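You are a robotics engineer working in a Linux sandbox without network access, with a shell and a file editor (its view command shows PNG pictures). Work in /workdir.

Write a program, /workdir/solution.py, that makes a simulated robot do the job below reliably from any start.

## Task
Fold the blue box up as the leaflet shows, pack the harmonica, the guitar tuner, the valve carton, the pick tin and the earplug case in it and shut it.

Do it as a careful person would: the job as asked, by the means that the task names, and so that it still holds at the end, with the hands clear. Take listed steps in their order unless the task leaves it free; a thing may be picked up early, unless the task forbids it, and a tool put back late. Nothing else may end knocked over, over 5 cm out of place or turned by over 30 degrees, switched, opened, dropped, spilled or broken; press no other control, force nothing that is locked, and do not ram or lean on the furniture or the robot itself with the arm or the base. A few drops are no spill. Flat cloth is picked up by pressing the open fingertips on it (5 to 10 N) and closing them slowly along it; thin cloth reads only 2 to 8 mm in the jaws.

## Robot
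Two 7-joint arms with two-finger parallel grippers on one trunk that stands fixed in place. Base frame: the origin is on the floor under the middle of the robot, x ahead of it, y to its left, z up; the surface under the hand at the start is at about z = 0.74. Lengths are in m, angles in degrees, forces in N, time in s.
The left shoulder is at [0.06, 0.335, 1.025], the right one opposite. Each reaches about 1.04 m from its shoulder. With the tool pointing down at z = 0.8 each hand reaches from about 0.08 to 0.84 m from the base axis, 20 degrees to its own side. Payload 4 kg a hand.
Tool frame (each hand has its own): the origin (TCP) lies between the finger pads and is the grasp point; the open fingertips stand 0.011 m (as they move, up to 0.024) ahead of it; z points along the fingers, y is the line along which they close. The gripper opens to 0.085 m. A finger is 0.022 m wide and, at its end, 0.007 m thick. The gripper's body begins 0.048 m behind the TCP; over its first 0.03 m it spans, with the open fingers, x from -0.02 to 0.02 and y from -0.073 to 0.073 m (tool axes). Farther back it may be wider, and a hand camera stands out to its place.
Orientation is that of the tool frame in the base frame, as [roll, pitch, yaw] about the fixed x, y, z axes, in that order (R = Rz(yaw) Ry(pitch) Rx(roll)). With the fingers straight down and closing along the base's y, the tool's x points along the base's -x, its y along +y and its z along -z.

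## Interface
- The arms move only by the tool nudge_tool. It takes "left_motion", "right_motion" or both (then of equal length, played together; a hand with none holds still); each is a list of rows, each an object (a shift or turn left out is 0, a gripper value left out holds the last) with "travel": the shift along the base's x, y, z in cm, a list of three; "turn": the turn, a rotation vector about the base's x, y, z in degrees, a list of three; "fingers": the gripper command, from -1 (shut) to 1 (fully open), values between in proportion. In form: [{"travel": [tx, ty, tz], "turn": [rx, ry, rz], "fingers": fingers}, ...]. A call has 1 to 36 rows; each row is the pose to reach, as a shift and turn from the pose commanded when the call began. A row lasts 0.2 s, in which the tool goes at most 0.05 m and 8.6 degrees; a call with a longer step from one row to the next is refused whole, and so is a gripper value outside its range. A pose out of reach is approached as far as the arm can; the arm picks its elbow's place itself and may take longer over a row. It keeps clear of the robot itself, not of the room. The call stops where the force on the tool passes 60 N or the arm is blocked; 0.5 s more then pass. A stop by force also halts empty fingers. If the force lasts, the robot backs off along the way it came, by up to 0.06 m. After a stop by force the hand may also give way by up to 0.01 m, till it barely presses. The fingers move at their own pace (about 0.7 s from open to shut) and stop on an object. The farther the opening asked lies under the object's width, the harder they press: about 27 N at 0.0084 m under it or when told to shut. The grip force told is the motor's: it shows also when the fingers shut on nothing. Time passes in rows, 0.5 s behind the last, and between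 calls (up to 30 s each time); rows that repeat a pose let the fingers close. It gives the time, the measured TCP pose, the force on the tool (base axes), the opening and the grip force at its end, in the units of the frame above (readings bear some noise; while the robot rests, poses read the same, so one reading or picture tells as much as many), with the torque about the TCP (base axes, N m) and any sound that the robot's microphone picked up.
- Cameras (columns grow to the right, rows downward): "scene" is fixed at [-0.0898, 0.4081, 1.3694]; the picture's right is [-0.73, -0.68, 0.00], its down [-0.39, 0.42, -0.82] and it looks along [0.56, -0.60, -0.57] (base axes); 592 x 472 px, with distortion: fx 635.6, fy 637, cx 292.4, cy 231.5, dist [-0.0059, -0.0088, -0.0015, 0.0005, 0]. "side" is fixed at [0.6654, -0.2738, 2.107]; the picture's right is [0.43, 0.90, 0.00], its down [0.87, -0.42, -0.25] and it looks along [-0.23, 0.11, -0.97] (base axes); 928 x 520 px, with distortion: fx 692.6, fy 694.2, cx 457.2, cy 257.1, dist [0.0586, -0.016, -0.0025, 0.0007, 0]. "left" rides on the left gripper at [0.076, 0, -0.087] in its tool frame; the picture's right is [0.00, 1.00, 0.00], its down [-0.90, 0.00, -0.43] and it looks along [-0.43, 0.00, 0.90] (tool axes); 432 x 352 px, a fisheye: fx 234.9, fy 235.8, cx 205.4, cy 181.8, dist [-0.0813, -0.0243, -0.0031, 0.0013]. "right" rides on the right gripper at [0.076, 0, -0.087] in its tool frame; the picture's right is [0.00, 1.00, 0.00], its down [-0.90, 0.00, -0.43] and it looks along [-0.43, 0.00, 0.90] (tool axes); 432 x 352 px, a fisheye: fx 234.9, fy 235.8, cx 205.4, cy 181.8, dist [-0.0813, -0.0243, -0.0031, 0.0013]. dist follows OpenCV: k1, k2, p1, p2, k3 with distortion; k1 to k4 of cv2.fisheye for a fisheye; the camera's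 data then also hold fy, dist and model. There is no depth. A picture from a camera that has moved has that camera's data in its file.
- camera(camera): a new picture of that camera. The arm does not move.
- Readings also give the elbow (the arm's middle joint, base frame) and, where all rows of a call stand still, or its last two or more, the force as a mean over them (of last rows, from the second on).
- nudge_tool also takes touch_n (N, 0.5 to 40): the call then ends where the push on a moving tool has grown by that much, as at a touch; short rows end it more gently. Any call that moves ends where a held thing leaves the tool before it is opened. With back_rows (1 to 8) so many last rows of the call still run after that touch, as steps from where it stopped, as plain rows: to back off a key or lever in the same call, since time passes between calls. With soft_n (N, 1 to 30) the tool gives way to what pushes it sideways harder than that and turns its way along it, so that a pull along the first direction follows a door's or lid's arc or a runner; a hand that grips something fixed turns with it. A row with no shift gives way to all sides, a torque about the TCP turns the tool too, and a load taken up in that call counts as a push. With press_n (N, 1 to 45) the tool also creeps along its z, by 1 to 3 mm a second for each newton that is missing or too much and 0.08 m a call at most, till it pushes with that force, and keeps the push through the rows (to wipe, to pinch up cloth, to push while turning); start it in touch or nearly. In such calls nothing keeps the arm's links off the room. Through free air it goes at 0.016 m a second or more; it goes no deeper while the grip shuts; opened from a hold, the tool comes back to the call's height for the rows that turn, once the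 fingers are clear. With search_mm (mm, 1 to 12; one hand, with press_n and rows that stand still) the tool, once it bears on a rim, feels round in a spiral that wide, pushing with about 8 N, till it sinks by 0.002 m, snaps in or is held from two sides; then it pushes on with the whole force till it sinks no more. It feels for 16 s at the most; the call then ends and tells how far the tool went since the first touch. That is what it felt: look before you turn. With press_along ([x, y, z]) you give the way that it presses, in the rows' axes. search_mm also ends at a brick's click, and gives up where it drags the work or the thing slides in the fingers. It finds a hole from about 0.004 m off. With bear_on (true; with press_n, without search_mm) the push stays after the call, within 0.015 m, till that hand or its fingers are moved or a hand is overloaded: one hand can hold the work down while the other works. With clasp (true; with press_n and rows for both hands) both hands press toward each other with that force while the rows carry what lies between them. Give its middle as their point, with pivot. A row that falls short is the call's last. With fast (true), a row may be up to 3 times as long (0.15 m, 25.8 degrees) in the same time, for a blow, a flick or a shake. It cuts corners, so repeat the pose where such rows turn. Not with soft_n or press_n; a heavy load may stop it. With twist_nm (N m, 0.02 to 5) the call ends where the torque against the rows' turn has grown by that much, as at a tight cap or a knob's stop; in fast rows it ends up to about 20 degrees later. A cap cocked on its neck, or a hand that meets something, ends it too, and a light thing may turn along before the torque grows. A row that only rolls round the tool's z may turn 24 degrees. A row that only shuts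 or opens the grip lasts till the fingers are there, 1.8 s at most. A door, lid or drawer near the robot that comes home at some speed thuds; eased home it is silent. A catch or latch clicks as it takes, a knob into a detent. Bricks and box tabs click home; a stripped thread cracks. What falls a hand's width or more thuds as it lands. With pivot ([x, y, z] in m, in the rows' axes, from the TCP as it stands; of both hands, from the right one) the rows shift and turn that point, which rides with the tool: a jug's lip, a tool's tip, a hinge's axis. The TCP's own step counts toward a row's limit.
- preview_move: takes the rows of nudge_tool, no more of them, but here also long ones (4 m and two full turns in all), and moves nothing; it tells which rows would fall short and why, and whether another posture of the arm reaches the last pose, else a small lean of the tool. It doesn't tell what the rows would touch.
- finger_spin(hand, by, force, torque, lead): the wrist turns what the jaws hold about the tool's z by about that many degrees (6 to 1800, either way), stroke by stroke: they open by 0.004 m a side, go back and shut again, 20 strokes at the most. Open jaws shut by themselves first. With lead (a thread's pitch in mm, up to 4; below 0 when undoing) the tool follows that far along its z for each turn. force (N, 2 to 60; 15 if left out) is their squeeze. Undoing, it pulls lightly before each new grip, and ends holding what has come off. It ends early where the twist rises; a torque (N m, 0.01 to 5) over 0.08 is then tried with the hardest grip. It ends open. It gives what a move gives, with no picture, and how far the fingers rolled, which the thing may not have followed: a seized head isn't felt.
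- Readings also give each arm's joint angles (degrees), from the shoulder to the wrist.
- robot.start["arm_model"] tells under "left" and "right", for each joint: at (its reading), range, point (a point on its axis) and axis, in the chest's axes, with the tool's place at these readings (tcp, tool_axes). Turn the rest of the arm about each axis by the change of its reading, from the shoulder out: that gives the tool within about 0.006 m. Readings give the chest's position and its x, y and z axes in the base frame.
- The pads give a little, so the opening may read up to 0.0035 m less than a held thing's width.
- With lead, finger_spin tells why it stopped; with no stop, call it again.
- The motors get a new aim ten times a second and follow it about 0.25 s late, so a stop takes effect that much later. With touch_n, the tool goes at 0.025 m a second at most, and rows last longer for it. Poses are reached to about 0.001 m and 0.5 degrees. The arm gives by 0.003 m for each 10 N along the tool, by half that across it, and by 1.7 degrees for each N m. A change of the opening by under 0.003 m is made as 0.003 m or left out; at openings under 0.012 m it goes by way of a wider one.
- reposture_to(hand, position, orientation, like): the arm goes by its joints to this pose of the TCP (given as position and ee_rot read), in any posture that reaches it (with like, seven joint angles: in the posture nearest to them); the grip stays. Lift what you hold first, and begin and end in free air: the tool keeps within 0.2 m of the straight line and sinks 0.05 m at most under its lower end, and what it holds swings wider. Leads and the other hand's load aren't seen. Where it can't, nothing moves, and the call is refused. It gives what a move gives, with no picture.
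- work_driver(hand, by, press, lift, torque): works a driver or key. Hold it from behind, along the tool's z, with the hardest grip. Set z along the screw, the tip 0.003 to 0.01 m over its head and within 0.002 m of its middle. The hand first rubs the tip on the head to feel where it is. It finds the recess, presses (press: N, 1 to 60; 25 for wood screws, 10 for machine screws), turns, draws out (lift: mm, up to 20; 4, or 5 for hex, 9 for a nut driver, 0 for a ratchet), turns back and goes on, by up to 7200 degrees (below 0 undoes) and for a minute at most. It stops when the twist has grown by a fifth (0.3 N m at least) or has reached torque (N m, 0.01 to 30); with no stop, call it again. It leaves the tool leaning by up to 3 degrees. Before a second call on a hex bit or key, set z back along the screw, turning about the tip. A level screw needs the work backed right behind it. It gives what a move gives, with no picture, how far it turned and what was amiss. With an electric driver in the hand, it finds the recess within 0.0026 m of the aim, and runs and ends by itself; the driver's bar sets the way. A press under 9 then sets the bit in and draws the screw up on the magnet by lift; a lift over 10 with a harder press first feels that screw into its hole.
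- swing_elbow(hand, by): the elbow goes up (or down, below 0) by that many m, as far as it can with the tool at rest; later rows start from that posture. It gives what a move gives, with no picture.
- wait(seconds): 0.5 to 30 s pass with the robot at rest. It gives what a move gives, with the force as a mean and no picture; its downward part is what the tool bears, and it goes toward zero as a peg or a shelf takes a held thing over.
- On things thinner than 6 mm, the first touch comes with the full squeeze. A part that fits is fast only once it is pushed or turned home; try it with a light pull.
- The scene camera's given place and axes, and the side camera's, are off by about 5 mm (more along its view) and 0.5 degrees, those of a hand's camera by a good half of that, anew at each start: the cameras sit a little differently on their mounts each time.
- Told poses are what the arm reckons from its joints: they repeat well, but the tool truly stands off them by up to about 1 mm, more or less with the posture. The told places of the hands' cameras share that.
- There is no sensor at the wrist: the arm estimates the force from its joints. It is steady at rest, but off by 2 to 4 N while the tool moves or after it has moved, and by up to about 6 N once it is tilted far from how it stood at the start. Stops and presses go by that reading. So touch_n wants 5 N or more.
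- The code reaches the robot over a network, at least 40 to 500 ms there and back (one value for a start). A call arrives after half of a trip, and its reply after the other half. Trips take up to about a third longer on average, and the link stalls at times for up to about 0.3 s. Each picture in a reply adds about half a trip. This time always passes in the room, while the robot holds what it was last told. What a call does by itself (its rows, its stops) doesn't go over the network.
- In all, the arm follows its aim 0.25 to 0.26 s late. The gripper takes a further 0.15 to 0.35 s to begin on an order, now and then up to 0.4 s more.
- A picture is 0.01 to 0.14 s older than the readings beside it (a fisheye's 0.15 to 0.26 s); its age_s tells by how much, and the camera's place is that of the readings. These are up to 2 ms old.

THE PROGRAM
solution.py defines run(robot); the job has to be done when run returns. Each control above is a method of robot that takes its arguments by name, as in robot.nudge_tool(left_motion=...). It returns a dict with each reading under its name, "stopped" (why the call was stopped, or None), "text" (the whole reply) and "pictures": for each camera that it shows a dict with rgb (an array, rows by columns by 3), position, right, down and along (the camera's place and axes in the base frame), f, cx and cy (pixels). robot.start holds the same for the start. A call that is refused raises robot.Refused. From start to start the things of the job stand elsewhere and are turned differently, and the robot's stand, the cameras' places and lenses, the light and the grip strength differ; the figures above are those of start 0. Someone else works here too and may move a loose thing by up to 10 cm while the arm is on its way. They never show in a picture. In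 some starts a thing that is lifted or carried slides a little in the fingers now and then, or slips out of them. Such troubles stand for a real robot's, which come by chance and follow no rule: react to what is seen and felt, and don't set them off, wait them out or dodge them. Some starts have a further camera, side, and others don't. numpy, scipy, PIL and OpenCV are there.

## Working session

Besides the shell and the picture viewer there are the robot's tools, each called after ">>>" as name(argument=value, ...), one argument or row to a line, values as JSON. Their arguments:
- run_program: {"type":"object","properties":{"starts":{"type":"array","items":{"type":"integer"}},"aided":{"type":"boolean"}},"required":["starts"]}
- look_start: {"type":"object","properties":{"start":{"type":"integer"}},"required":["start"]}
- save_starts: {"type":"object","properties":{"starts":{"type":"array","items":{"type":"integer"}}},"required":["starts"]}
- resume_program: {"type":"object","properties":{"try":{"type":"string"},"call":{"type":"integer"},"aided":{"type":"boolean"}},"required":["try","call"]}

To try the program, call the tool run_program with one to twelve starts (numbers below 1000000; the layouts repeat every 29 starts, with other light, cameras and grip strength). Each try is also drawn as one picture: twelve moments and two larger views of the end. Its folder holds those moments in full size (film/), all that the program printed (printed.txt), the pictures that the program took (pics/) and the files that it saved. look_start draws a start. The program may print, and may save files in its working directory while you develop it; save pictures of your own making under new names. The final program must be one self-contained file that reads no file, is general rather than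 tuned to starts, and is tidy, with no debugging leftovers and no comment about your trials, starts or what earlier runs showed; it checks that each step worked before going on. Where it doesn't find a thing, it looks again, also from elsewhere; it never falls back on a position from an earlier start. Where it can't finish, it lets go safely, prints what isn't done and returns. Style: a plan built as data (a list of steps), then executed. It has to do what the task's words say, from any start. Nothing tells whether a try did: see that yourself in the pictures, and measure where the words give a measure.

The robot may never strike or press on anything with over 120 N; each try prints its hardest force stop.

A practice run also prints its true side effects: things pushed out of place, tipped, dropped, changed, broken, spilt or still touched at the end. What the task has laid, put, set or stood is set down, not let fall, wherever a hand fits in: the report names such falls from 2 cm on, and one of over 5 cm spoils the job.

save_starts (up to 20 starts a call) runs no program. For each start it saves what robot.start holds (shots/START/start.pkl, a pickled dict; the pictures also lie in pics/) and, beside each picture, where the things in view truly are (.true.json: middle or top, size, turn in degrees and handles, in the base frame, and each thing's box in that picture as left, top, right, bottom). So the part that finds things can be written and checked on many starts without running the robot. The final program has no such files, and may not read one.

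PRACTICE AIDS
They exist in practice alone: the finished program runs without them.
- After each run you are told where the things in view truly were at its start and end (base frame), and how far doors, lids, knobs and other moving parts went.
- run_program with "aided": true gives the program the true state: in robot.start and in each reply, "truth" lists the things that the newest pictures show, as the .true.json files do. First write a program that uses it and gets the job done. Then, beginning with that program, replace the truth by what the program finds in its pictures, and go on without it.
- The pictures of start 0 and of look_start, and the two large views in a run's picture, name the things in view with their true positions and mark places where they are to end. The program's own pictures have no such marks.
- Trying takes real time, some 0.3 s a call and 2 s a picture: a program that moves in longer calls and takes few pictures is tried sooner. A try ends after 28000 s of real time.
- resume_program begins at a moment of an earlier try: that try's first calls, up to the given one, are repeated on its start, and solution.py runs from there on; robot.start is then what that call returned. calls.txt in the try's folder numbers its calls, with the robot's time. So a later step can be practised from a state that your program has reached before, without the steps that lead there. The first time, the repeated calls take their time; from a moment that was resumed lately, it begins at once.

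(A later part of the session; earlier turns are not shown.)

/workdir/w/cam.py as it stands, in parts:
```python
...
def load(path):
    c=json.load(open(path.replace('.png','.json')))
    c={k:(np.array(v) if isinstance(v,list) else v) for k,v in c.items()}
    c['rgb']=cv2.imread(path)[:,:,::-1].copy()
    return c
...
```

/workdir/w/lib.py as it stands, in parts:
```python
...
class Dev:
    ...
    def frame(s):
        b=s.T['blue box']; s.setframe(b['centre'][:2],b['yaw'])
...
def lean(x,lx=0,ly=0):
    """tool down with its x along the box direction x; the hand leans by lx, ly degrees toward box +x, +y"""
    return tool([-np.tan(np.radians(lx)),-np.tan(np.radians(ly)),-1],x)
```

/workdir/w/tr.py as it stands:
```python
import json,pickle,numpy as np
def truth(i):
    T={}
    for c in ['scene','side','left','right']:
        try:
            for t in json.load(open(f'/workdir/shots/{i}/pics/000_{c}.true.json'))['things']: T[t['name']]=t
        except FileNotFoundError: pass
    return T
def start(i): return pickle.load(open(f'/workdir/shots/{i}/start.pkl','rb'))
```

View /workdir/w/a.png

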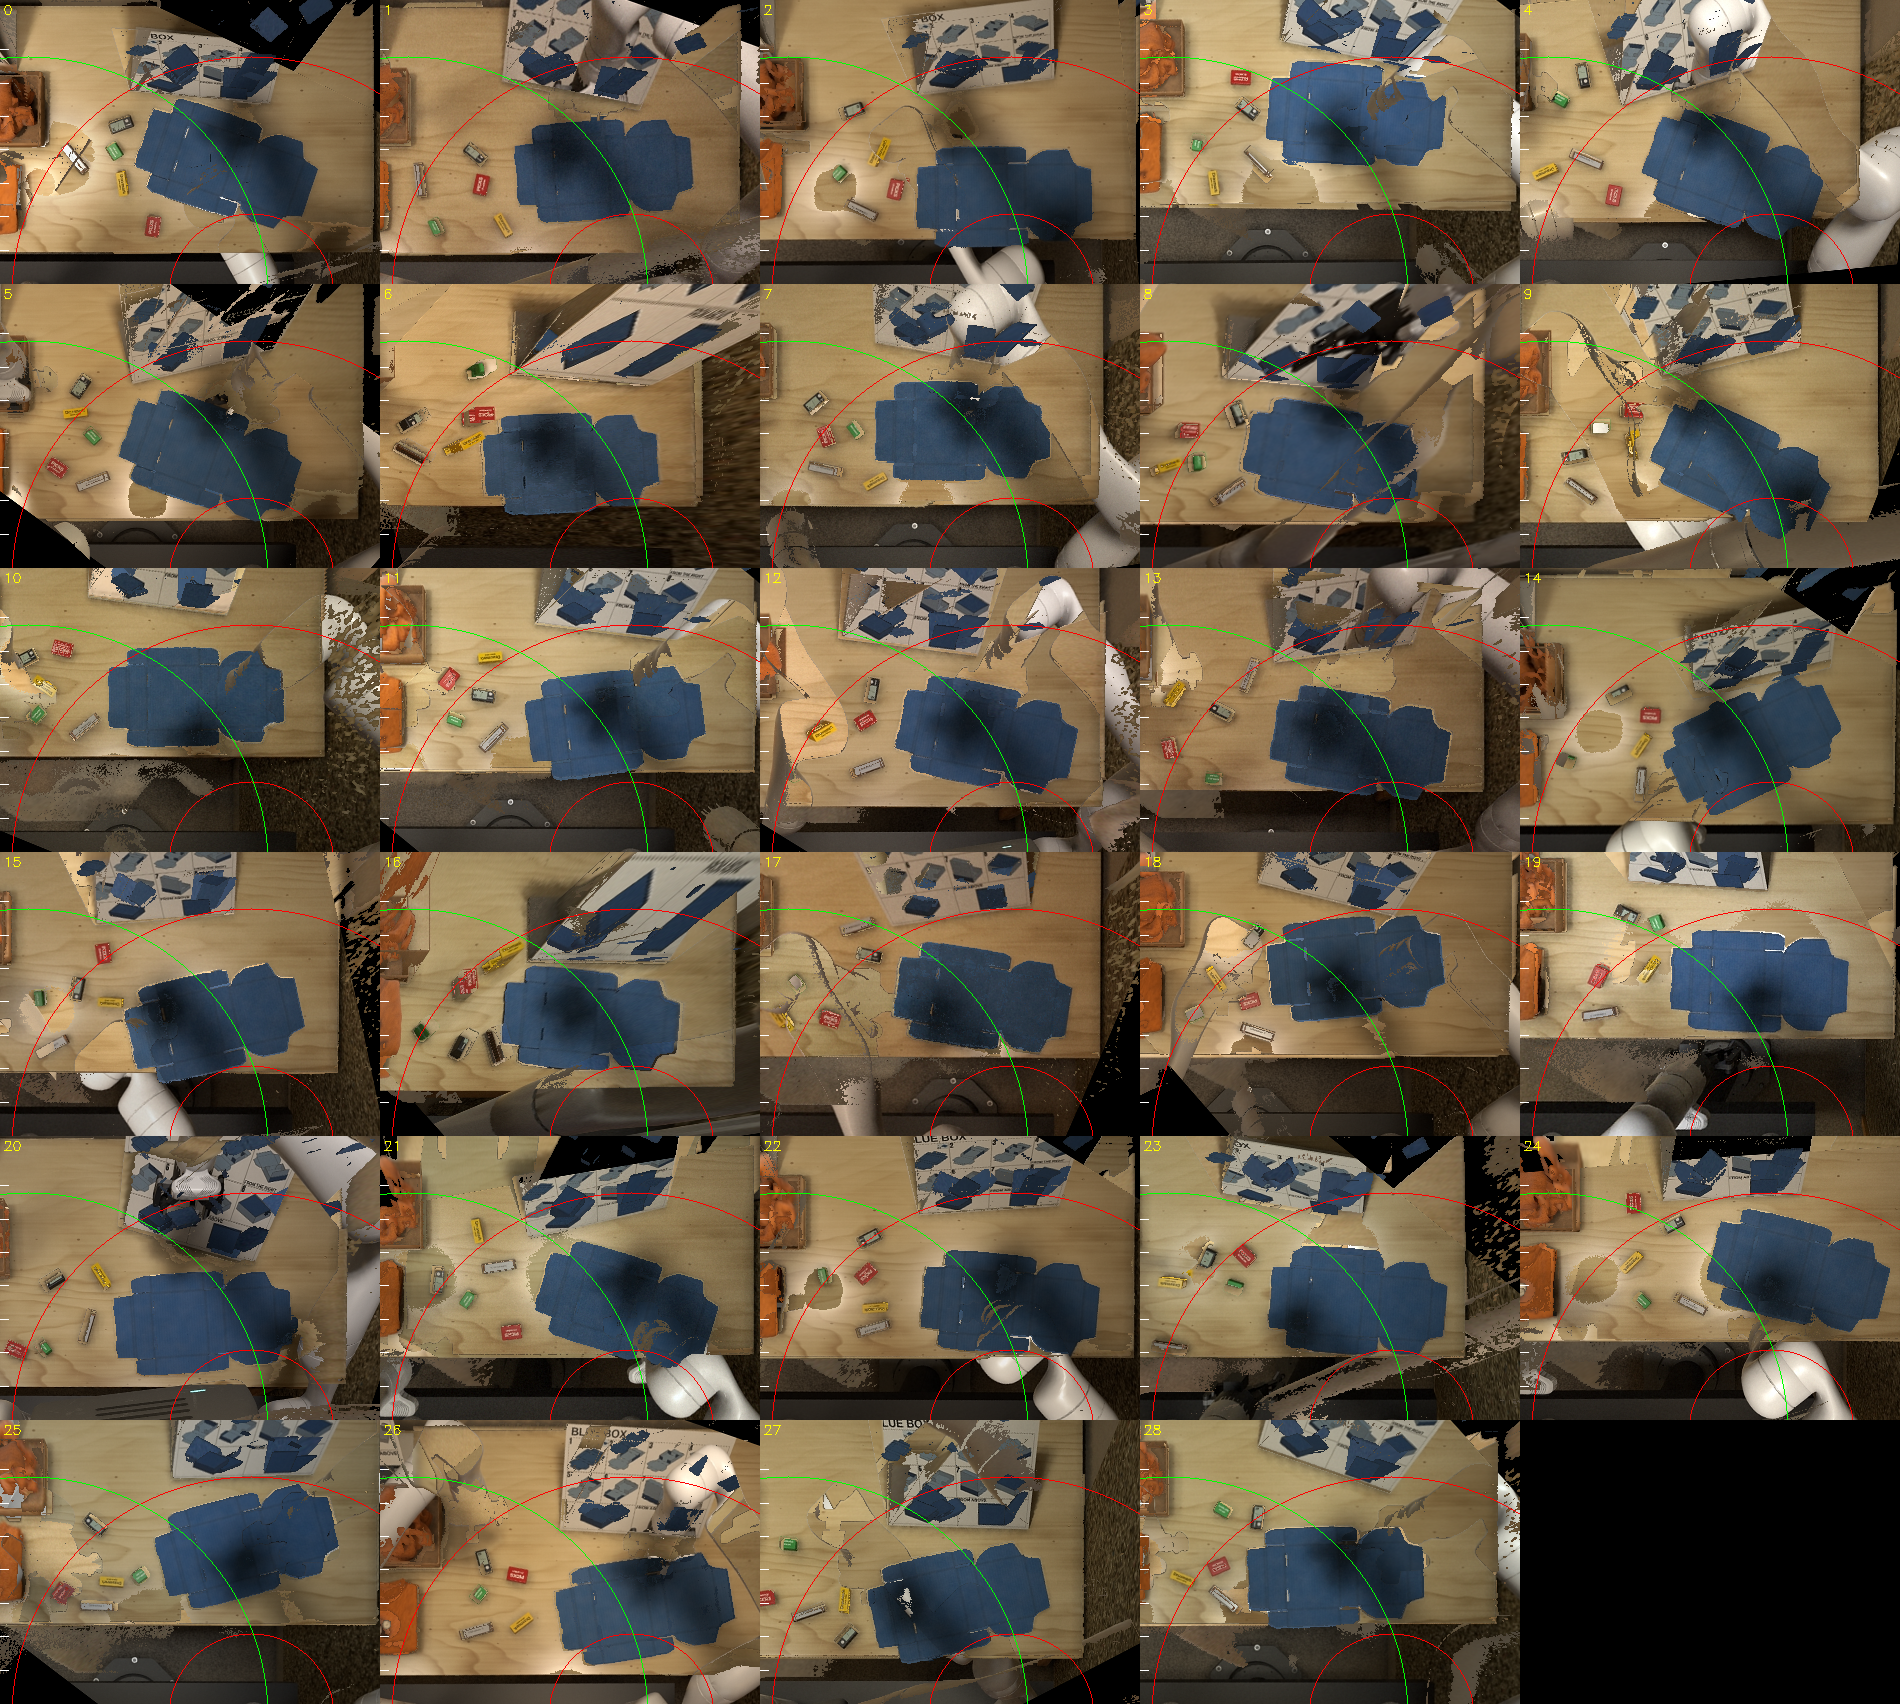

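```bash
cd /workdir/w; mkdir -p states logs; cat > m1_rig.py <<'EOF'
"""Folds a roll-end mailer box from its flat blank, packs five things in it and shuts it.

Lengths are in mm and angles in degrees. The box frame has its origin on the table under
the middle of the box's floor, x toward the near side wall, y toward the lid and z up.
"""
import cv2
import numpy as np
from scipy.optimize import least_squares
from scipy.spatial.transform import Rotation

LEFT, RIGHT = "left", "right"
HANDS = (LEFT, RIGHT)
X, Y, Z = np.eye(3)


class Failed(Exception):
    """A step could not be done."""


def vec(*values):
    return np.array(values, float)


def unit(v):
    return np.asarray(v, float) / np.linalg.norm(v)


def sin(degrees):
    return np.sin(np.radians(degrees))


def cos(degrees):
    return np.cos(np.radians(degrees))


def wrap(degrees, period=360.0):
    return (degrees + period / 2) % period - period / 2


def turn(axis, degrees):
    return Rotation.from_rotvec(unit(axis) * np.radians(degrees)).as_matrix()


def rotvec(matrix):
    return Rotation.from_matrix(matrix).as_rotvec(degrees=True)


def from_rotvec(degrees):
    return Rotation.from_rotvec(degrees, degrees=True).as_matrix()


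def upright(x_axis, lean=(0, 0)):
    """Tool axes for fingers that point down, the wrist leaning by the given (x, y) degrees."""
    x_axis = unit(x_axis)
    axes = np.column_stack([x_axis, np.cross(-Z, x_axis), -Z])
    return from_rotvec(np.cross(Z, vec(lean[0], lean[1], 0))) @ axes


class Frame:
    """A place and heading on the table."""

    def __init__(self, origin, yaw):
        self.origin, self.yaw, self.axes = vec(*origin), float(yaw), turn(Z, yaw)

    def world(self, points):
        return np.asarray(points, float) @ self.axes.T + self.origin

    def local(self, points):
        return (np.asarray(points, float) - self.origin) @ self.axes

    def moved(self, shift, yaw=0.0):
        return Frame(self.world(vec(shift[0], shift[1], 0)), self.yaw + yaw)


# ---------------------------------------------------------------------------- the robot

FULL_OPENING = 85.0
FINGER_HALF_WIDTH = 11.0
FINGER_THICKNESS = 7.0
TIP_TO_WRIST = 333.0
WRIST_REACH = (262.0, 705.0)
JOINT_GIVE = vec(1, 1, 1, 1, 3, 3, 3) / 500e3  # radians for each N mm


def tip_ahead(opening):
    """How far the fingertips stand ahead of the TCP."""
    return np.sqrt(57.5 ** 2 - (opening / 2 - 5.6) ** 2) - 33.0


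class Arm:
    """One arm's commanded pose, last readings and kinematics, in the base frame."""

    def __init__(self, name, start):
        self.name = name
        self.model = start["arm_model"][name]
        self.chest = vec(*start["chest position"]) * 1000
        self.shoulder = self.chest + vec(*self.model["point"][1]) * 1000
        self.read(start)
        self.aim_tcp, self.aim_axes, self.aim_opening = self.tcp, self.axes, min(self.opening, FULL_OPENING)

    def read(self, reply):
        self.tcp = vec(*reply[self.name + "_position"]) * 1000
        self.axes = Rotation.from_euler("xyz", reply[self.name + "_ee_rot"], degrees=True).as_matrix()
        self.force = vec(*reply[self.name + "_force"])
        self.opening = reply[self.name + "_grip_width"] * 1000
        self.joints = vec(*reply[self.name + "_joint angles"])

    @property
    def tip(self):
        return self.tcp + self.axes[:, 2] * tip_ahead(self.opening)

    @property
    def aim_tip(self):
        return self.aim_tcp + self.aim_axes[:, 2] * tip_ahead(self.aim_opening)

    def jacobian(self):
        rotation, shift, columns = np.eye(3), self.chest, []
        for now, at, point, axis in zip(self.joints, *(self.model[k] for k in ("at", "point", "axis"))):
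            point, axis = rotation @ vec(*point) * 1000 + shift, rotation @ vec(*axis)
            columns.append(np.cross(axis, self.tip - point))
            step = turn(axis, now - at)
            rotation, shift = step @ rotation, step @ (shift - point) + point
        return np.array(columns).T

    def give(self, push):
        """How far past the fingertip to aim for it to push with the given force."""
        jacobian = self.jacobian()
        return jacobian @ (JOINT_GIVE * (jacobian.T @ push))

    def within_reach(self, tip, axes):
        """The given tool axes, tilted no more than the wrist needs to get there."""
        for _ in range(60):
            out = tip - axes[:, 2] * TIP_TO_WRIST - self.shoulder
            distance = np.linalg.norm(out)
            if WRIST_REACH[0] <= distance <= WRIST_REACH[1]:
                break
            axes = turn(np.cross(Z, out), 0.7 if distance < WRIST_REACH[0] else -0.7) @ axes
        return axes


class Rig:
    """Moves the fingertips along paths. A waypoint is (tip, tool axes, opening); None keeps a value."""

    def __init__(self, robot):
        self.robot = robot
        self.arms = {name: Arm(name, robot.start) for name in HANDS}
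        self.sounds = []

    def call(self, control, **arguments):
        reply = getattr(self.robot, control)(**arguments)
        if LEFT + "_position" in reply:
            for arm in self.arms.values():
                arm.read(reply)
        self.sounds += [line for line in reply["text"].splitlines() if line.startswith("sound")]
        return reply

    def wait(self, seconds):
        self.call("wait", seconds=seconds)

    def rows(self, hand, path, step):
        arm = self.arms[hand]
        tcp, axes, opening = arm.aim_tcp, arm.aim_axes, arm.aim_opening
        rows = []
        for waypoint in path:
            tip, new_axes, new_opening = (list(waypoint) + [None, None])[:3]
            new_axes = axes if new_axes is None else new_axes
            opening = opening if new_opening is None else new_opening
            ahead = tip_ahead(opening)
            start = tcp + axes[:, 2] * ahead
            tip = start if tip is None else tip
            spin = rotvec(new_axes @ axes.T)
            length = np.linalg.norm(tip - start) + np.radians(np.linalg.norm(spin)) * ahead
            count = max(1, int(np.ceil(max(length / step, np.linalg.norm(spin) / 8.0))))
            for part in np.arange(1, count + 1) / count:
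                row_axes = from_rotvec(spin * part) @ axes
                rows.append((start + (tip - start) * part - row_axes[:, 2] * ahead, row_axes, opening))
            tcp, axes = rows[-1][:2]
        return rows

    def move(self, paths, step=45.0, **options):
        """Plays the hands' paths together. Returns why the motion stopped early, or None."""
        rows = {hand: self.rows(hand, path, step) for hand, path in paths.items()}
        count = max(map(len, rows.values()))
        for first in range(0, count, 36):
            parts = {hand: [r[min(k, len(r) - 1)] for k in range(first, min(first + 36, count))]
                     for hand, r in rows.items()}
            motions = {hand + "_motion": [self.row(self.arms[hand], *row) for row in part]
                       for hand, part in parts.items()}
            stopped = self.call("nudge_tool", **motions, **options)["stopped"]
            for hand, part in parts.items():
                arm = self.arms[hand]
                arm.aim_tcp, arm.aim_axes, arm.aim_opening = part[-1]
                if stopped:
                    arm.aim_tcp, arm.aim_axes = arm.tcp, arm.axes
            if stopped:
                return stopped
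        return None

    @staticmethod
    def row(arm, tcp, axes, opening):
        return {"travel": ((tcp - arm.aim_tcp) / 10).tolist(),
                "turn": rotvec(axes @ arm.aim_axes.T).tolist(),
                "fingers": float(np.clip(2 * opening / FULL_OPENING - 1, -1, 1))}

EOF
cat > m3_job.py <<'EOF'

# ---------------------------------------------------------------------------- the job

BOARD = 3.2
SAFE_HEIGHT = 120.0


class Job:
    def __init__(self, robot):
        self.rig = Rig(robot)
        self.arms = self.rig.arms
        self.box = None
        self.table = {LEFT: 739.5, RIGHT: 739.3}

    # -- motion in the box frame

    def tip(self, hand):
        return self.box.local(self.arms[hand].tip)

    def aim(self, hand):
        return self.box.local(self.arms[hand].aim_tip)

    def axes(self, hand):
        return self.box.axes.T @ self.arms[hand].aim_axes

    def force(self, hand):
        return self.arms[hand].force @ self.box.axes

    def give(self, hand, push):
        return self.arms[hand].give(self.box.axes @ push) @ self.box.axes

    def reachable(self, hand, tip, axes):
        return self.box.axes.T @ self.arms[hand].within_reach(self.box.world(tip), self.box.axes @ axes)

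    def go(self, paths, step=45.0, **options):
        def placed(tip, axes=None, opening=None):
            return (None if tip is None else self.box.world(tip),
                    None if axes is None else self.box.axes @ axes, opening)
        return self.rig.move({hand: [placed(*w) for w in path] for hand, path in paths.items()}, step, **options)

    def over(self, hand, tip, axes, opening=0.0, height=SAFE_HEIGHT):
        """A path that rises, crosses above the box and comes down to the given pose."""
        here, top = self.aim(hand), vec(tip[0], tip[1], max(height, tip[2]))
        return [(vec(here[0], here[1], max(here[2], height)),),
                (top, self.reachable(hand, top, axes), opening), (tip, axes)]

    def hold_path(self, hand, spot, axes):
        axes = self.reachable(hand, vec(*spot, BOARD), axes)
        return self.over(hand, vec(*spot, BOARD + 8 + tip_drop(axes)), axes)

    def bear(self, hand, force, surface=BOARD):
        tip = self.aim(hand)
        tip[2] = surface + tip_drop(self.axes(hand))
        self.go({hand: [(tip,), (tip + self.give(hand, -Z * force),)]}, step=4)

    def raise_edge(self, hand, hinge, out, length, force=14.0):
        """Pushes the fingertip against a flat panel's cut edge; returns where its hinge then lies."""
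        axes = self.axes(hand)
        corner = corner_offset(axes, out)
        floor = self.table[hand] - self.box.origin[2]
        idle = self.force(hand)
        self.go({hand: [(hinge + out * (length + 7) + Z * (floor - 0.3) + corner,),
                        (hinge + out * length + Z * (floor - 0.3) + corner,),
                        (hinge + out * length + Z * (floor - 0.3) + corner + self.give(hand, -out * force),)]}, step=5)
        for _ in range(4):
            missing = force - (self.force(hand) - idle) @ out
            if missing < 2.0:
                break
            self.go({hand: [(self.aim(hand) + self.give(hand, -out * missing),)]}, step=5)
        reach = (self.tip(hand) - corner - hinge) @ out
        return hinge + out * (reach - length), self.aim(hand) - self.tip(hand)

    def fold_flap(self, hand, hinge, out, length, angle, seconds, lean_out=0.0):
        axes = self.axes(hand)
        hinge, strain = self.raise_edge(hand, hinge, out, length)
        floor = self.table[hand] - self.box.origin[2]

        def waypoint(along, up, extra):
            spot = hinge + out * along + Z * up
            tilted = self.reachable(hand, spot, axes)
            return spot + corner_offset(tilted, out) + extra, tilted

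        lift = [waypoint(length * cos(a), floor + length * sin(a) - np.interp(a, (55, 80), (0, 11)),
                         strain * np.interp(a, (25, 60), (1, 0.3))) for a in (5, 10, 16, 24, 35, 48, 60, 70, 80)]
        radius = length - 11
        over = [waypoint(radius * cos(a) + BOARD / 2 * sin(a), BOARD / 2 * (1 - cos(a)) + radius * sin(a),
                         self.give(hand, 4.5 * (Z * cos(a) - out * sin(a))))
                for a in np.linspace(90, angle, 6)]
        self.go({hand: lift}, step=5)
        self.go({hand: over}, step=8)
        self.rig.wait(seconds)
        self.go({hand: over[::-1][1:] + [waypoint(22, radius, 0)]}, step=15)


def tip_drop(axes):
    """How far the closed fingers' lowest corner lies under the middle of their tip."""
    return FINGER_HALF_WIDTH * abs(axes[2, 0]) + 4.0 * abs(axes[2, 1])


def corner_offset(axes, out):
    """From the closed fingers' lower edge that faces against `out` to the middle of their tip."""
    return out * FINGER_HALF_WIDTH * abs(axes[:, 0] @ out) + Z * tip_drop(axes)
EOF
cat > dev.py <<'EOF'
"""development harness: builds the program from its parts, logs, saves and restores state"""
import pickle, os, sys, time, types, glob, numpy as np
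np.set_printoptions(precision=1,suppress=True,linewidth=200)
def build():
    src=''.join(open(f).read() for f in sorted(glob.glob('/workdir/w/m[0-9]_*.py')))
    m=types.ModuleType('M'); sys.modules['M']=m; exec(compile(src,'/workdir/w/built.py','exec'),m.__dict__)
    open('/workdir/w/built.py','w').write(src); return m
M=build()
def key(o): return '/workdir/w/states/%.1f_%s.pkl'%(o['t'],'_'.join('%.1f'%x for x in o['left_joint angles'][:3]+o['right_joint angles'][:3]))
class Spy:
    def __init__(s,robot):
        s.r=robot; s.start=robot.start; s.Refused=robot.Refused; s.n=0; s.T={}; s.fresh=set(); s.job=None; s.last=robot.start; s.log=[]; s.verbose=True; s.note(robot.start); s.t0=time.time()
    def note(s,o):
        t=o.get('truth')
        if t is None: return
        s.fresh=set()
        for x in t: s.T[x['name']]=x; s.fresh.add(x['name'])
    def ang(s):
        return ' '.join(f"{''.join(w[0] for w in n[9:].split()) if len(n[9:].split())>1 else n[9:]}={t['now']:.0f}" for n,t in sorted(s.T.items()) if n.startswith('blue box') and 'now' in t and n in s.fresh and abs(t['now'])>0.6)
    def __getattr__(s,name):
        def f(**kw):
            o=getattr(s.r,name)(**kw); s.n+=1; s.note(o); j=s.job
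            if 'left_position' in o: s.last=o
            if name!='camera' and 'left_position' in o and j is not None and j.box is not None:
                hs=[h for h in M.HANDS if h+'_motion' in kw]
                txt=''
                for h in hs:
                    a=j.arms[h]; a.read(o)
                    txt+=f" {h[0].upper()}{j.tip(h)} F{np.round(j.force(h)).astype(int)}"+(f" w{a.opening:.1f}" if a.opening>0.5 else '')
                b=s.T.get('blue box')
                if b and 'blue box' in s.fresh: txt+=f" box{j.box.local(np.array(b['centre'])*1000)[:2]}{M.wrap(b['yaw']-j.box.yaw):.0f}"+(f"/tilt{b['tilt']}" if b['tilt'] else '')
                extra=[l[:110] for l in o['text'].split('\n') if l and not l.startswith(('t:','left_','right_','chest','left joints','right joints'))]
                if s.verbose or extra: print(f"{s.n}",txt,s.ang(),*extra,flush=True)
                s.log.append((name,kw,{k:v for k,v in o.items() if k not in('pictures','text')},{h:(j.arms[h].aim_tcp,j.arms[h].aim_axes) for h in M.HANDS}))
            return o
        return f
    def true_frame(s):
        b=s.T['blue box']; c=np.array(b['centre'])*1000; yaw=b['yaw']
        A=[];B=[]
        for n,p in (('back wall',(0,81.6)),('front wall',(0,-81.6)),('left side',(-96.6,0)),('right side',(96.6,0))):
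            if 'blue box '+n in s.fresh: A.append(p); B.append(np.array(s.T['blue box '+n]['pivot'][:2])*1000)
        if len(A)>=3:
            A=np.array(A+[(0,0)]);B=np.array(B+[c[:2]]);a=A-A.mean(0);b=B-B.mean(0)
            y=np.degrees(np.arctan2((a[:,0]*b[:,1]-a[:,1]*b[:,0]).sum(),(a*b).sum())); yaw=np.clip(M.wrap(y-yaw),-.5,.5)+yaw
            c[:2]=B.mean(0)-M.turn(M.Z,yaw)[:2,:2]@A.mean(0)
        return M.Frame([c[0],c[1],740.],yaw)
    def mark(s,label):
        j=s.job; j.rig.robot=None
        pickle.dump((j,s.n,label),open(key(s.last),'wb')); j.rig.robot=s
        print(f"== {label}: call {s.n} t={s.last['t']:.0f} wall={time.time()-s.t0:.0f}",s.ang(),flush=True)
        pickle.dump(s.log,open('log.pkl','wb'))
def begin(robot):
    s=Spy(robot)
    if robot.start['t']>0:
        j,s.n,label=pickle.load(open(key(robot.start),'rb')); j.rig.robot=s; print('resumed after',label)
    else:
        j=M.Job(s); label=None
    s.job=j
    return s,j,label
EOF
cat > ../solution.py <<'EOF'
import sys; sys.path.insert(0,'/workdir/w')
from dev import *
globals().update({k:v for k,v in M.__dict__.items() if not k.startswith('__')})
def run(robot):
    s,j,label=begin(robot)
    j.box=s.true_frame()
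    def side(sg,pusher,holder,hy):
        out=X*sg; hinge=vec(96.6*sg,0,0)
        spot=hinge+out*(53+7); ax=j.reachable(pusher,spot,upright(X))
        j.go({holder:j.hold_path(holder,(-40*sg,35*hy),upright(X,(-8*sg,25*hy))),pusher:j.over(pusher,spot+corner_offset(ax,out)+Z*8,ax)})
        j.bear(holder,30)
        j.fold_flap(pusher,hinge,out,53,142,12)
        j.go({h:[(j.tip(h)*[1,1,0]+Z*100,)] for h in HANDS})
        s.camera(camera='side'); j.box=s.true_frame()
    side(1,LEFT,RIGHT,1); s.mark('near')
    side(-1,RIGHT,LEFT,-1); s.mark('far')
EOF
```

```text
(no output)
```

>>> run_program(
  starts=[1],
  aided=true,
)

```text
start 1: the program ran to its end; ended at 75 s after 27 calls; force stops 0; side effects: none; picture: runs/013_start1/film.png
truly, at the start (base frame, m): blue box middle [0.434, -0.176, 0.741], turned -176.0 degrees; harmonica middle [0.406, 0.305, 0.749], turned 7.0 degrees; blue box inside top [0.434, -0.178, 0.743], turned -176.0 degrees; guitar tuner middle [0.484, 0.14, 0.748], turned -130.0 degrees; valve carton middle [0.27, 0.057, 0.752], turned -149.0 degrees; pick tin middle [0.391, 0.123, 0.749], turned -12.0 degrees; earplug case middle [0.267, 0.257, 0.749], turned -154.0 degrees; orange t-shirt middle [0.615, 0.445, 0.778], its own corners (two of the hem, then the upper outer ends) [[0.603, 0.426, 0.745], [0.612, 0.477, 0.746], [0.585, 0.533, 0.745], [0.676, 0.395, 0.745]], the middle of its top edge [0.608, 0.47, 0.813], 18% lying open; card tray middle [0.615, 0.455, 0.762], turned -90.0 degrees; blue box front wall middle [0.426, -0.068, 0.741], turned to -0.0 degrees (shut 90.0, open 0.0); blue box wall top middle [0.424, -0.038, 0.741], turned to -0.0 degrees (shut 90.0, open 0.0); folded orange t-shirt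 middle [0.363, 0.49, 0.771], turned -89.0 degrees; blue box inner wall middle [0.422, -0.009, 0.741], turned to -0.0 degrees (shut 90.0, open 0.0); blue box left front ear middle [0.549, -0.06, 0.741], turned to -0.0 degrees (shut 90.0, open 0.0); blue box left side middle [0.557, -0.167, 0.741], turned to 0.0 degrees (shut 90.0, open 0.0); folded orange t-shirt middle [0.373, 0.495, 0.75], turned -91.0 degrees
truly, at the end (base frame, m): blue box middle [0.393, -0.189, 0.742], turned -172.0 degrees; harmonica middle [0.406, 0.305, 0.749], turned 7.0 degrees; blue box inside top [0.393, -0.19, 0.743], turned -172.0 degrees; guitar tuner middle [0.484, 0.14, 0.748], turned -130.0 degrees; valve carton middle [0.27, 0.057, 0.752], turned -149.0 degrees; pick tin middle [0.391, 0.123, 0.749], turned -12.0 degrees; earplug case middle [0.267, 0.257, 0.749], turned -154.0 degrees; blue box left side middle [0.515, -0.172, 0.742], turned to -0.0 degrees (shut 90.0, open 0.0); blue box left back ear middle [0.529, -0.278, 0.742], turned to 0.1 degrees (shut 90.0, open 0.0); blue box left front ear middle [0.5, -0.065, 0.742], turned to 0.0 degrees (shut 90.0, open 0.0); box leaflet middle [0.754, -0.164, 0.873], turned -102.0 degrees; blue box back wall middle [0.408, -0.296, 0.742], turned to -0.0 degrees (shut 90.0, open 0.0); blue box front wall middle [0.378, -0.081, 0.742], turned to 0.0 degrees (shut 90.0, open 0.0); blue box wall top middle [0.374, -0.052, 0.742], turned to 0.0 degrees (shut 90.0, open 0.0); blue box left lid wing middle [0.533, -0.386, 0.742], turned to 0.0 degrees (shut 90.0, open 0.0); blue box inner wall middle [0.37, -0.023, 0.742], turned to -0.0 degrees (shut 90.0, open 0.0)
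truly, parts that move: blue box front wall turns from 90 (shut) to 0 (open) degrees: -0 at the start, -0 to -0 on the way, 0 at the end; blue box wall top turns from 90 (shut) to 0 (open) degrees: -0 at the start, -0 to -0 on the way, 0 at the end; blue box inner wall turns from 90 (shut) to 0 (open) degrees: -0 at the start, -0 to -0 on the way, -0 at the end; blue box left front ear turns from 90 (shut) to 0 (open) degrees: -0 at the start, -0 to -0 on the way, 0 at the end; blue box left side turns from 90 (shut) to 0 (open) degrees: 0 at the start, 0 to 0.1 on the way, -0 at the end; blue box back wall turns from 90 (shut) to 0 (open) degrees: -0 at the start, -0 to 0.1 on the way, -0 at the end; blue box left back ear turns from 90 (shut) to 0 (open) degrees: 0 at the start, 0 to 0.1 on the way, 0.1 at the end; blue box lid turns from 90 (shut) to 0 (open) degrees: 0 at the start, -0.1 to 0 on the way, 0 at the end
1  L[  92.6 -131.6  152.8] F[0 1 2] R[-40.6  35.5  14.5] F[ 2 -3  1] box[0. 0.]0  left hand out of reach, approached as far as the arm can: row 13 (row 13: joint 6, 7 at its end (1 is at the s
2  R[-38.6  37.    4.2] F[-3 -9 19] box[0.1 2. ]0 
3  L[  71.1 -134.7  145.5] F[ 0  2 -1] box[1.1 1.9]0 
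4  L[  56.9 -137.1  147.1] F[-1  1  1] box[1.1 1.9]0 
5  L[  41.1 -140.1  149.5] F[1 1 0] box[1.1 1.9]0 
6  L[  27.  -143.4  150.6] F[0 1 2] box[1.1 1.9]0 
7  L[  11.3 -146.9  153. ] F[0 1 1] box[1.1 1.9]0 
8  L[  11.7 -128.4  131.2] F[0 1 1] box[1.1 1.9]0  left hand out of reach, approached as far as the arm can: row 7 (row 7: joint 6, 7 at its end (1 is at the sho
9  L[  11.9 -125.9  127.9] F[0 1 2] box[1.1 1.9]0  left hand out of reach, approached as far as the arm can: row 2 (row 2: joint 6, 7 at its end (1 is at the sho
10  L[ -30.3 -154.8  161.6] F[-1  1  0] box[1.2 2.9]0 
11  L[ -96.5 -195.4  191.1] F[0 0 1] box[1.2 2.9]0 
12  box[1.2 2.9]0 
13  L[ -39.5 -194.2  206.2] F[0 1 0] box[1.2 2.9]0 
14  L[ -60.  -387.5  263.8] F[0 2 0] R[-37.   39.2 100.1] F[ 1 -3 -2] box[3.3 4.8]0 
== near: call 15 t=41 wall=38 
16  L[  20.1 -228.   178. ] F[0 0 0] R[-167.1    0.5    7.4] F[ 2 -3  0] box[0.4 0.4]0 
17  L[  29.1 -237.7  155.2] F[0 1 0] box[0.4 0.4]0 
18  R[-148.3   -0.8   -0.3] F[-5 -1  8] box[12.5  1.6]1 
19  R[-142.9   -1.3   -0.3] F[-8 -1 17] box[17.6  2.2]2 
20  R[-138.8   -1.6   -0.3] F[-10  -1  19] box[21.6  3. ]2 
21  R[-135.9   -1.6   -0.2] F[-11   0  19] box[24.6  2.7]3 
22  R[-88.9   0.   36.4] F[ 1 -3  1] box[38.9  5.8]4 
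23  R[-45.    0.9  25. ] F[-1 -3  0] box[38.9  5.8]4 
24  box[38.9  5.8]4 
25  R[-105.2    0.    42. ] F[ 0 -2  0] box[38.9  5.8]4 
26  L[   9.4 -431.6  264.4] F[1 3 0] R[-105.1    0.5  100. ] F[ 1 -2  0] box[38.9  5.8]4 
== far: call 27 t=75 wall=62
```

```bash
cd /workdir/w; python3 - <<'EOF'
from tr import *
np.set_printoptions(precision=1,suppress=True,linewidth=200)
for i in range(29):
    s=start(i); print(i,np.array(s['left_joint angles']).astype(int),np.array(s['left_ee_rot']).round().astype(int),np.array(s['right_joint angles']).astype(int),np.array(s['right_ee_rot']).round().astype(int)) if i<12 else 0
L=pickle.load(open('../runs/013_start1/log.pkl','rb'))
for n,kw,o,aim in L[:9]: print(np.array(o['left_joint angles']),np.array(o['right_joint angles']),o['stopped'])
EOF
grep -m1 "out of reach" -A0 ../runs/013_start1/calls.txt
```

```text
0 [ -4  28 -35  80  16  76 148] [-180    0 -180] [-23  27 -53  87  22  76 148] [180   0 180]
1 [  15   26   32   80  -14   77 -162] [ 180    0 -180] [  8  22 -32  80  11  80 139] [180   0 180]
2 [ -8  28 -40  81  18  76 147] [-180    0 -180] [ -3  32 -41  78  21  77 142] [ 180    0 -180]
3 [-35  33 -58  82  28  79 156] [-180    0 -180] [ -5  34 -44  81  24  74 139] [-180    0 -180]
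4 [-20  34 -42  80  22  74 157] [-180    0 -180] [  9  34 -29  72  16  77 142] [-180    0  180]
5 [-28  54 -80  77  52  90 133] [-180    0 -180] [ -8  30 -44  78  21  80 143] [-180    0  180]
6 [-25  34 -46  83  25  72 157] [-180    0 -180] [ 22  28 -19  83   9  69 136] [180   0 180]
7 [  34   29   62   90  -26   76 -148] [180   0 180] [ -1  31 -41  72  20  82 142] [-180    0 -180]
8 [-44  30 -77  91  29  82 145] [-180    0 -180] [  1  33 -37  73  19  80 142] [ 180    0 -180]
9 [  44   27   72   90  -26   81 -150] [180   0 180] [  9  36 -32  70  19  77 139] [-180    0 -180]
10 [-40  26 -69  88  25  82 149] [ 180    0 -180] [  5  22 -34  83  12  78 139] [-180    0 -180]
11 [-26  32 -68  79  30  87 140] [-180    0  180] [-20  33 -56  88  29  73 139] [180   0 180]
[  93.1   80.7  119.    95.2  -77.   117.4 -175.3] [-32.6  60.  -52.5 100.   26.   46.4 159.8] None
[  93.1   80.7  118.9   95.2  -77.   117.3 -175.3] [-33.7  61.1 -52.3 101.5  27.2  43.7 160.6] None
[  91.4   78.7  114.5   94.   -76.2  113.1 -175.1] [-33.8  61.1 -52.3 101.6  27.2  43.7 160.7] None
[  90.1   76.6  111.8   92.6  -75.   110.5 -175.1] [-33.8  61.1 -52.3 101.6  27.2  43.7 160.7] None
[  88.4   74.8  109.5   91.   -73.9  108.5 -175.1] [-33.8  61.1 -52.3 101.6  27.2  43.7 160.7] None
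[  86.8   73.   106.9   89.6  -72.7  106.2 -175.2] [-33.8  61.1 -52.3 101.6  27.2  43.7 160.7] None
[  84.9   71.3  104.5   87.8  -71.5  104.4 -175.3] [-33.8  61.1 -52.3 101.6  27.2  43.8 160.7] None
[  82.    83.8  117.5   86.4  -85.   117.5 -175.3] [-33.8  61.1 -52.3 101.6  27.2  43.8 160.7] None
[  82.1   84.   117.1   86.3  -85.3  117.1 -175.8] [-33.8  61.1 -52.3 101.6  27.2  43.8 160.7] None
```

```bash
cd /workdir/w; python3 - <<'EOF'
from dev import *
from tr import start
L=pickle.load(open('../runs/013_start1/log.pkl','rb'))
a=M.Arm('right',start(1))
A=[];B=[]
for k,(n,kw,o,aim) in enumerate(L[:-1]):
    a.read(o); t,ax=L[k+1][3]['right']
    if np.linalg.norm(a.force)>8:
        J=a.jacobian(); d=t+ax[:,2]*24.2-a.tip; F=-(a.force-[-2,3,0])
        print(k,'offset',d,'push',F,'model',a.give(F),'rot',M.rotvec(ax@a.axes.T))
        tau=J.T@F
        A.append(np.c_[J[:,:4]@tau[:4],J[:,4:]@tau[4:]]); B.append(d)
A=np.vstack(A);B=np.concatenate(B); c=np.linalg.lstsq(A,B,rcond=None)[0]; print(1/c/1e3, A@c-B)
EOF
```

```text
1 offset [ -5.3  -6.1 -10.3] push [ -4.5  -6.4 -18.6] model [-10.3 -11.5 -10.4] rot [-0.8  1.  -0.2]
2 offset [ -5.1  -5.8 -10.3] push [ -4.7  -6.1 -18.7] model [-10.6 -11.2 -10.4] rot [-0.9  1.1 -0.2]
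3 offset [ -5.   -5.7 -10.3] push [ -4.6  -5.9 -18.8] model [-10.5 -11.  -10.4] rot [-0.9  1.1 -0.2]
4 offset [ -5.2  -5.4 -10.3] push [ -4.5  -5.7 -18.9] model [-10.4 -10.8 -10.3] rot [-0.8  1.  -0.2]
5 offset [ -5.1  -5.3 -10.3] push [ -4.3  -5.4 -19. ] model [-10.1 -10.5 -10.2] rot [-0.8  1.  -0.2]
6 offset [ -5.   -5.3 -10.3] push [ -4.2  -5.3 -19.2] model [-10.1 -10.5 -10.3] rot [-0.8  1.  -0.2]
7 offset [ -5.   -5.1 -10.3] push [ -4.1  -5.1 -19.2] model [ -9.9 -10.3 -10.2] rot [-0.8  1.  -0.2]
8 offset [ -5.   -5.1 -10.3] push [ -4.1  -5.1 -19.2] model [ -9.9 -10.3 -10.2] rot [-0.8  1.  -0.2]
9 offset [ -4.9  -5.  -10.3] push [ -3.9  -4.9 -19.3] model [ -9.7 -10.1 -10.1] rot [-0.8  1.  -0.2]
10 offset [ -4.8  -4.9 -10.3] push [ -3.7  -4.7 -19.4] model [ -9.4  -9.9 -10.1] rot [-0.8  1.  -0.2]
11 offset [ -4.5  -4.3 -10.1] push [ -3.6  -4.3 -19.4] model [-9.3 -9.5 -9.9] rot [-0.7  0.9 -0.2]
12 offset [ -4.4  -4.2 -10.1] push [ -3.6  -4.2 -19.6] model [ -9.3  -9.5 -10. ] rot [-0.7  0.9 -0.2]
16 offset [-5.5 -0.  -7.4] push [-7.1  1.2 -8.4] model [-13.2   0.9  -8.6] rot [-0.3  0.9  0.1]
17 offset [ -9.2  -0.4 -10.8] push [ -9.9   1.5 -17.4] model [-21.   -0.3 -15.5] rot [-0.3  1.3  0.1]
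18 offset [-10.8  -0.7 -13. ] push [-11.7   1.3 -18.9] model [-24.   -1.  -17.1] rot [-0.3  1.6  0.2]
19 offset [-11.2  -0.6 -14.3] push [-13.1   2.1 -19.4] model [-26.    0.2 -17.8] rot [-0.3  1.6  0.1]
[  597.  -2535.3] [-0.6  1.   3.3 -0.9  0.9  3.3 -1.   0.9  3.3 -0.9  0.7  3.3 -0.9  0.8  3.4 -1.   0.8  3.3 -1.   0.7  3.4 -1.   0.7  3.4 -1.   0.7  3.4 -1.   0.6  3.5 -1.3  0.2  3.3 -1.5  0.2  3.3 -2.3  1.   0.2
 -3.7  0.7 -2.  -3.8  0.8 -1.2 -4.6  1.5 -0.4]
```

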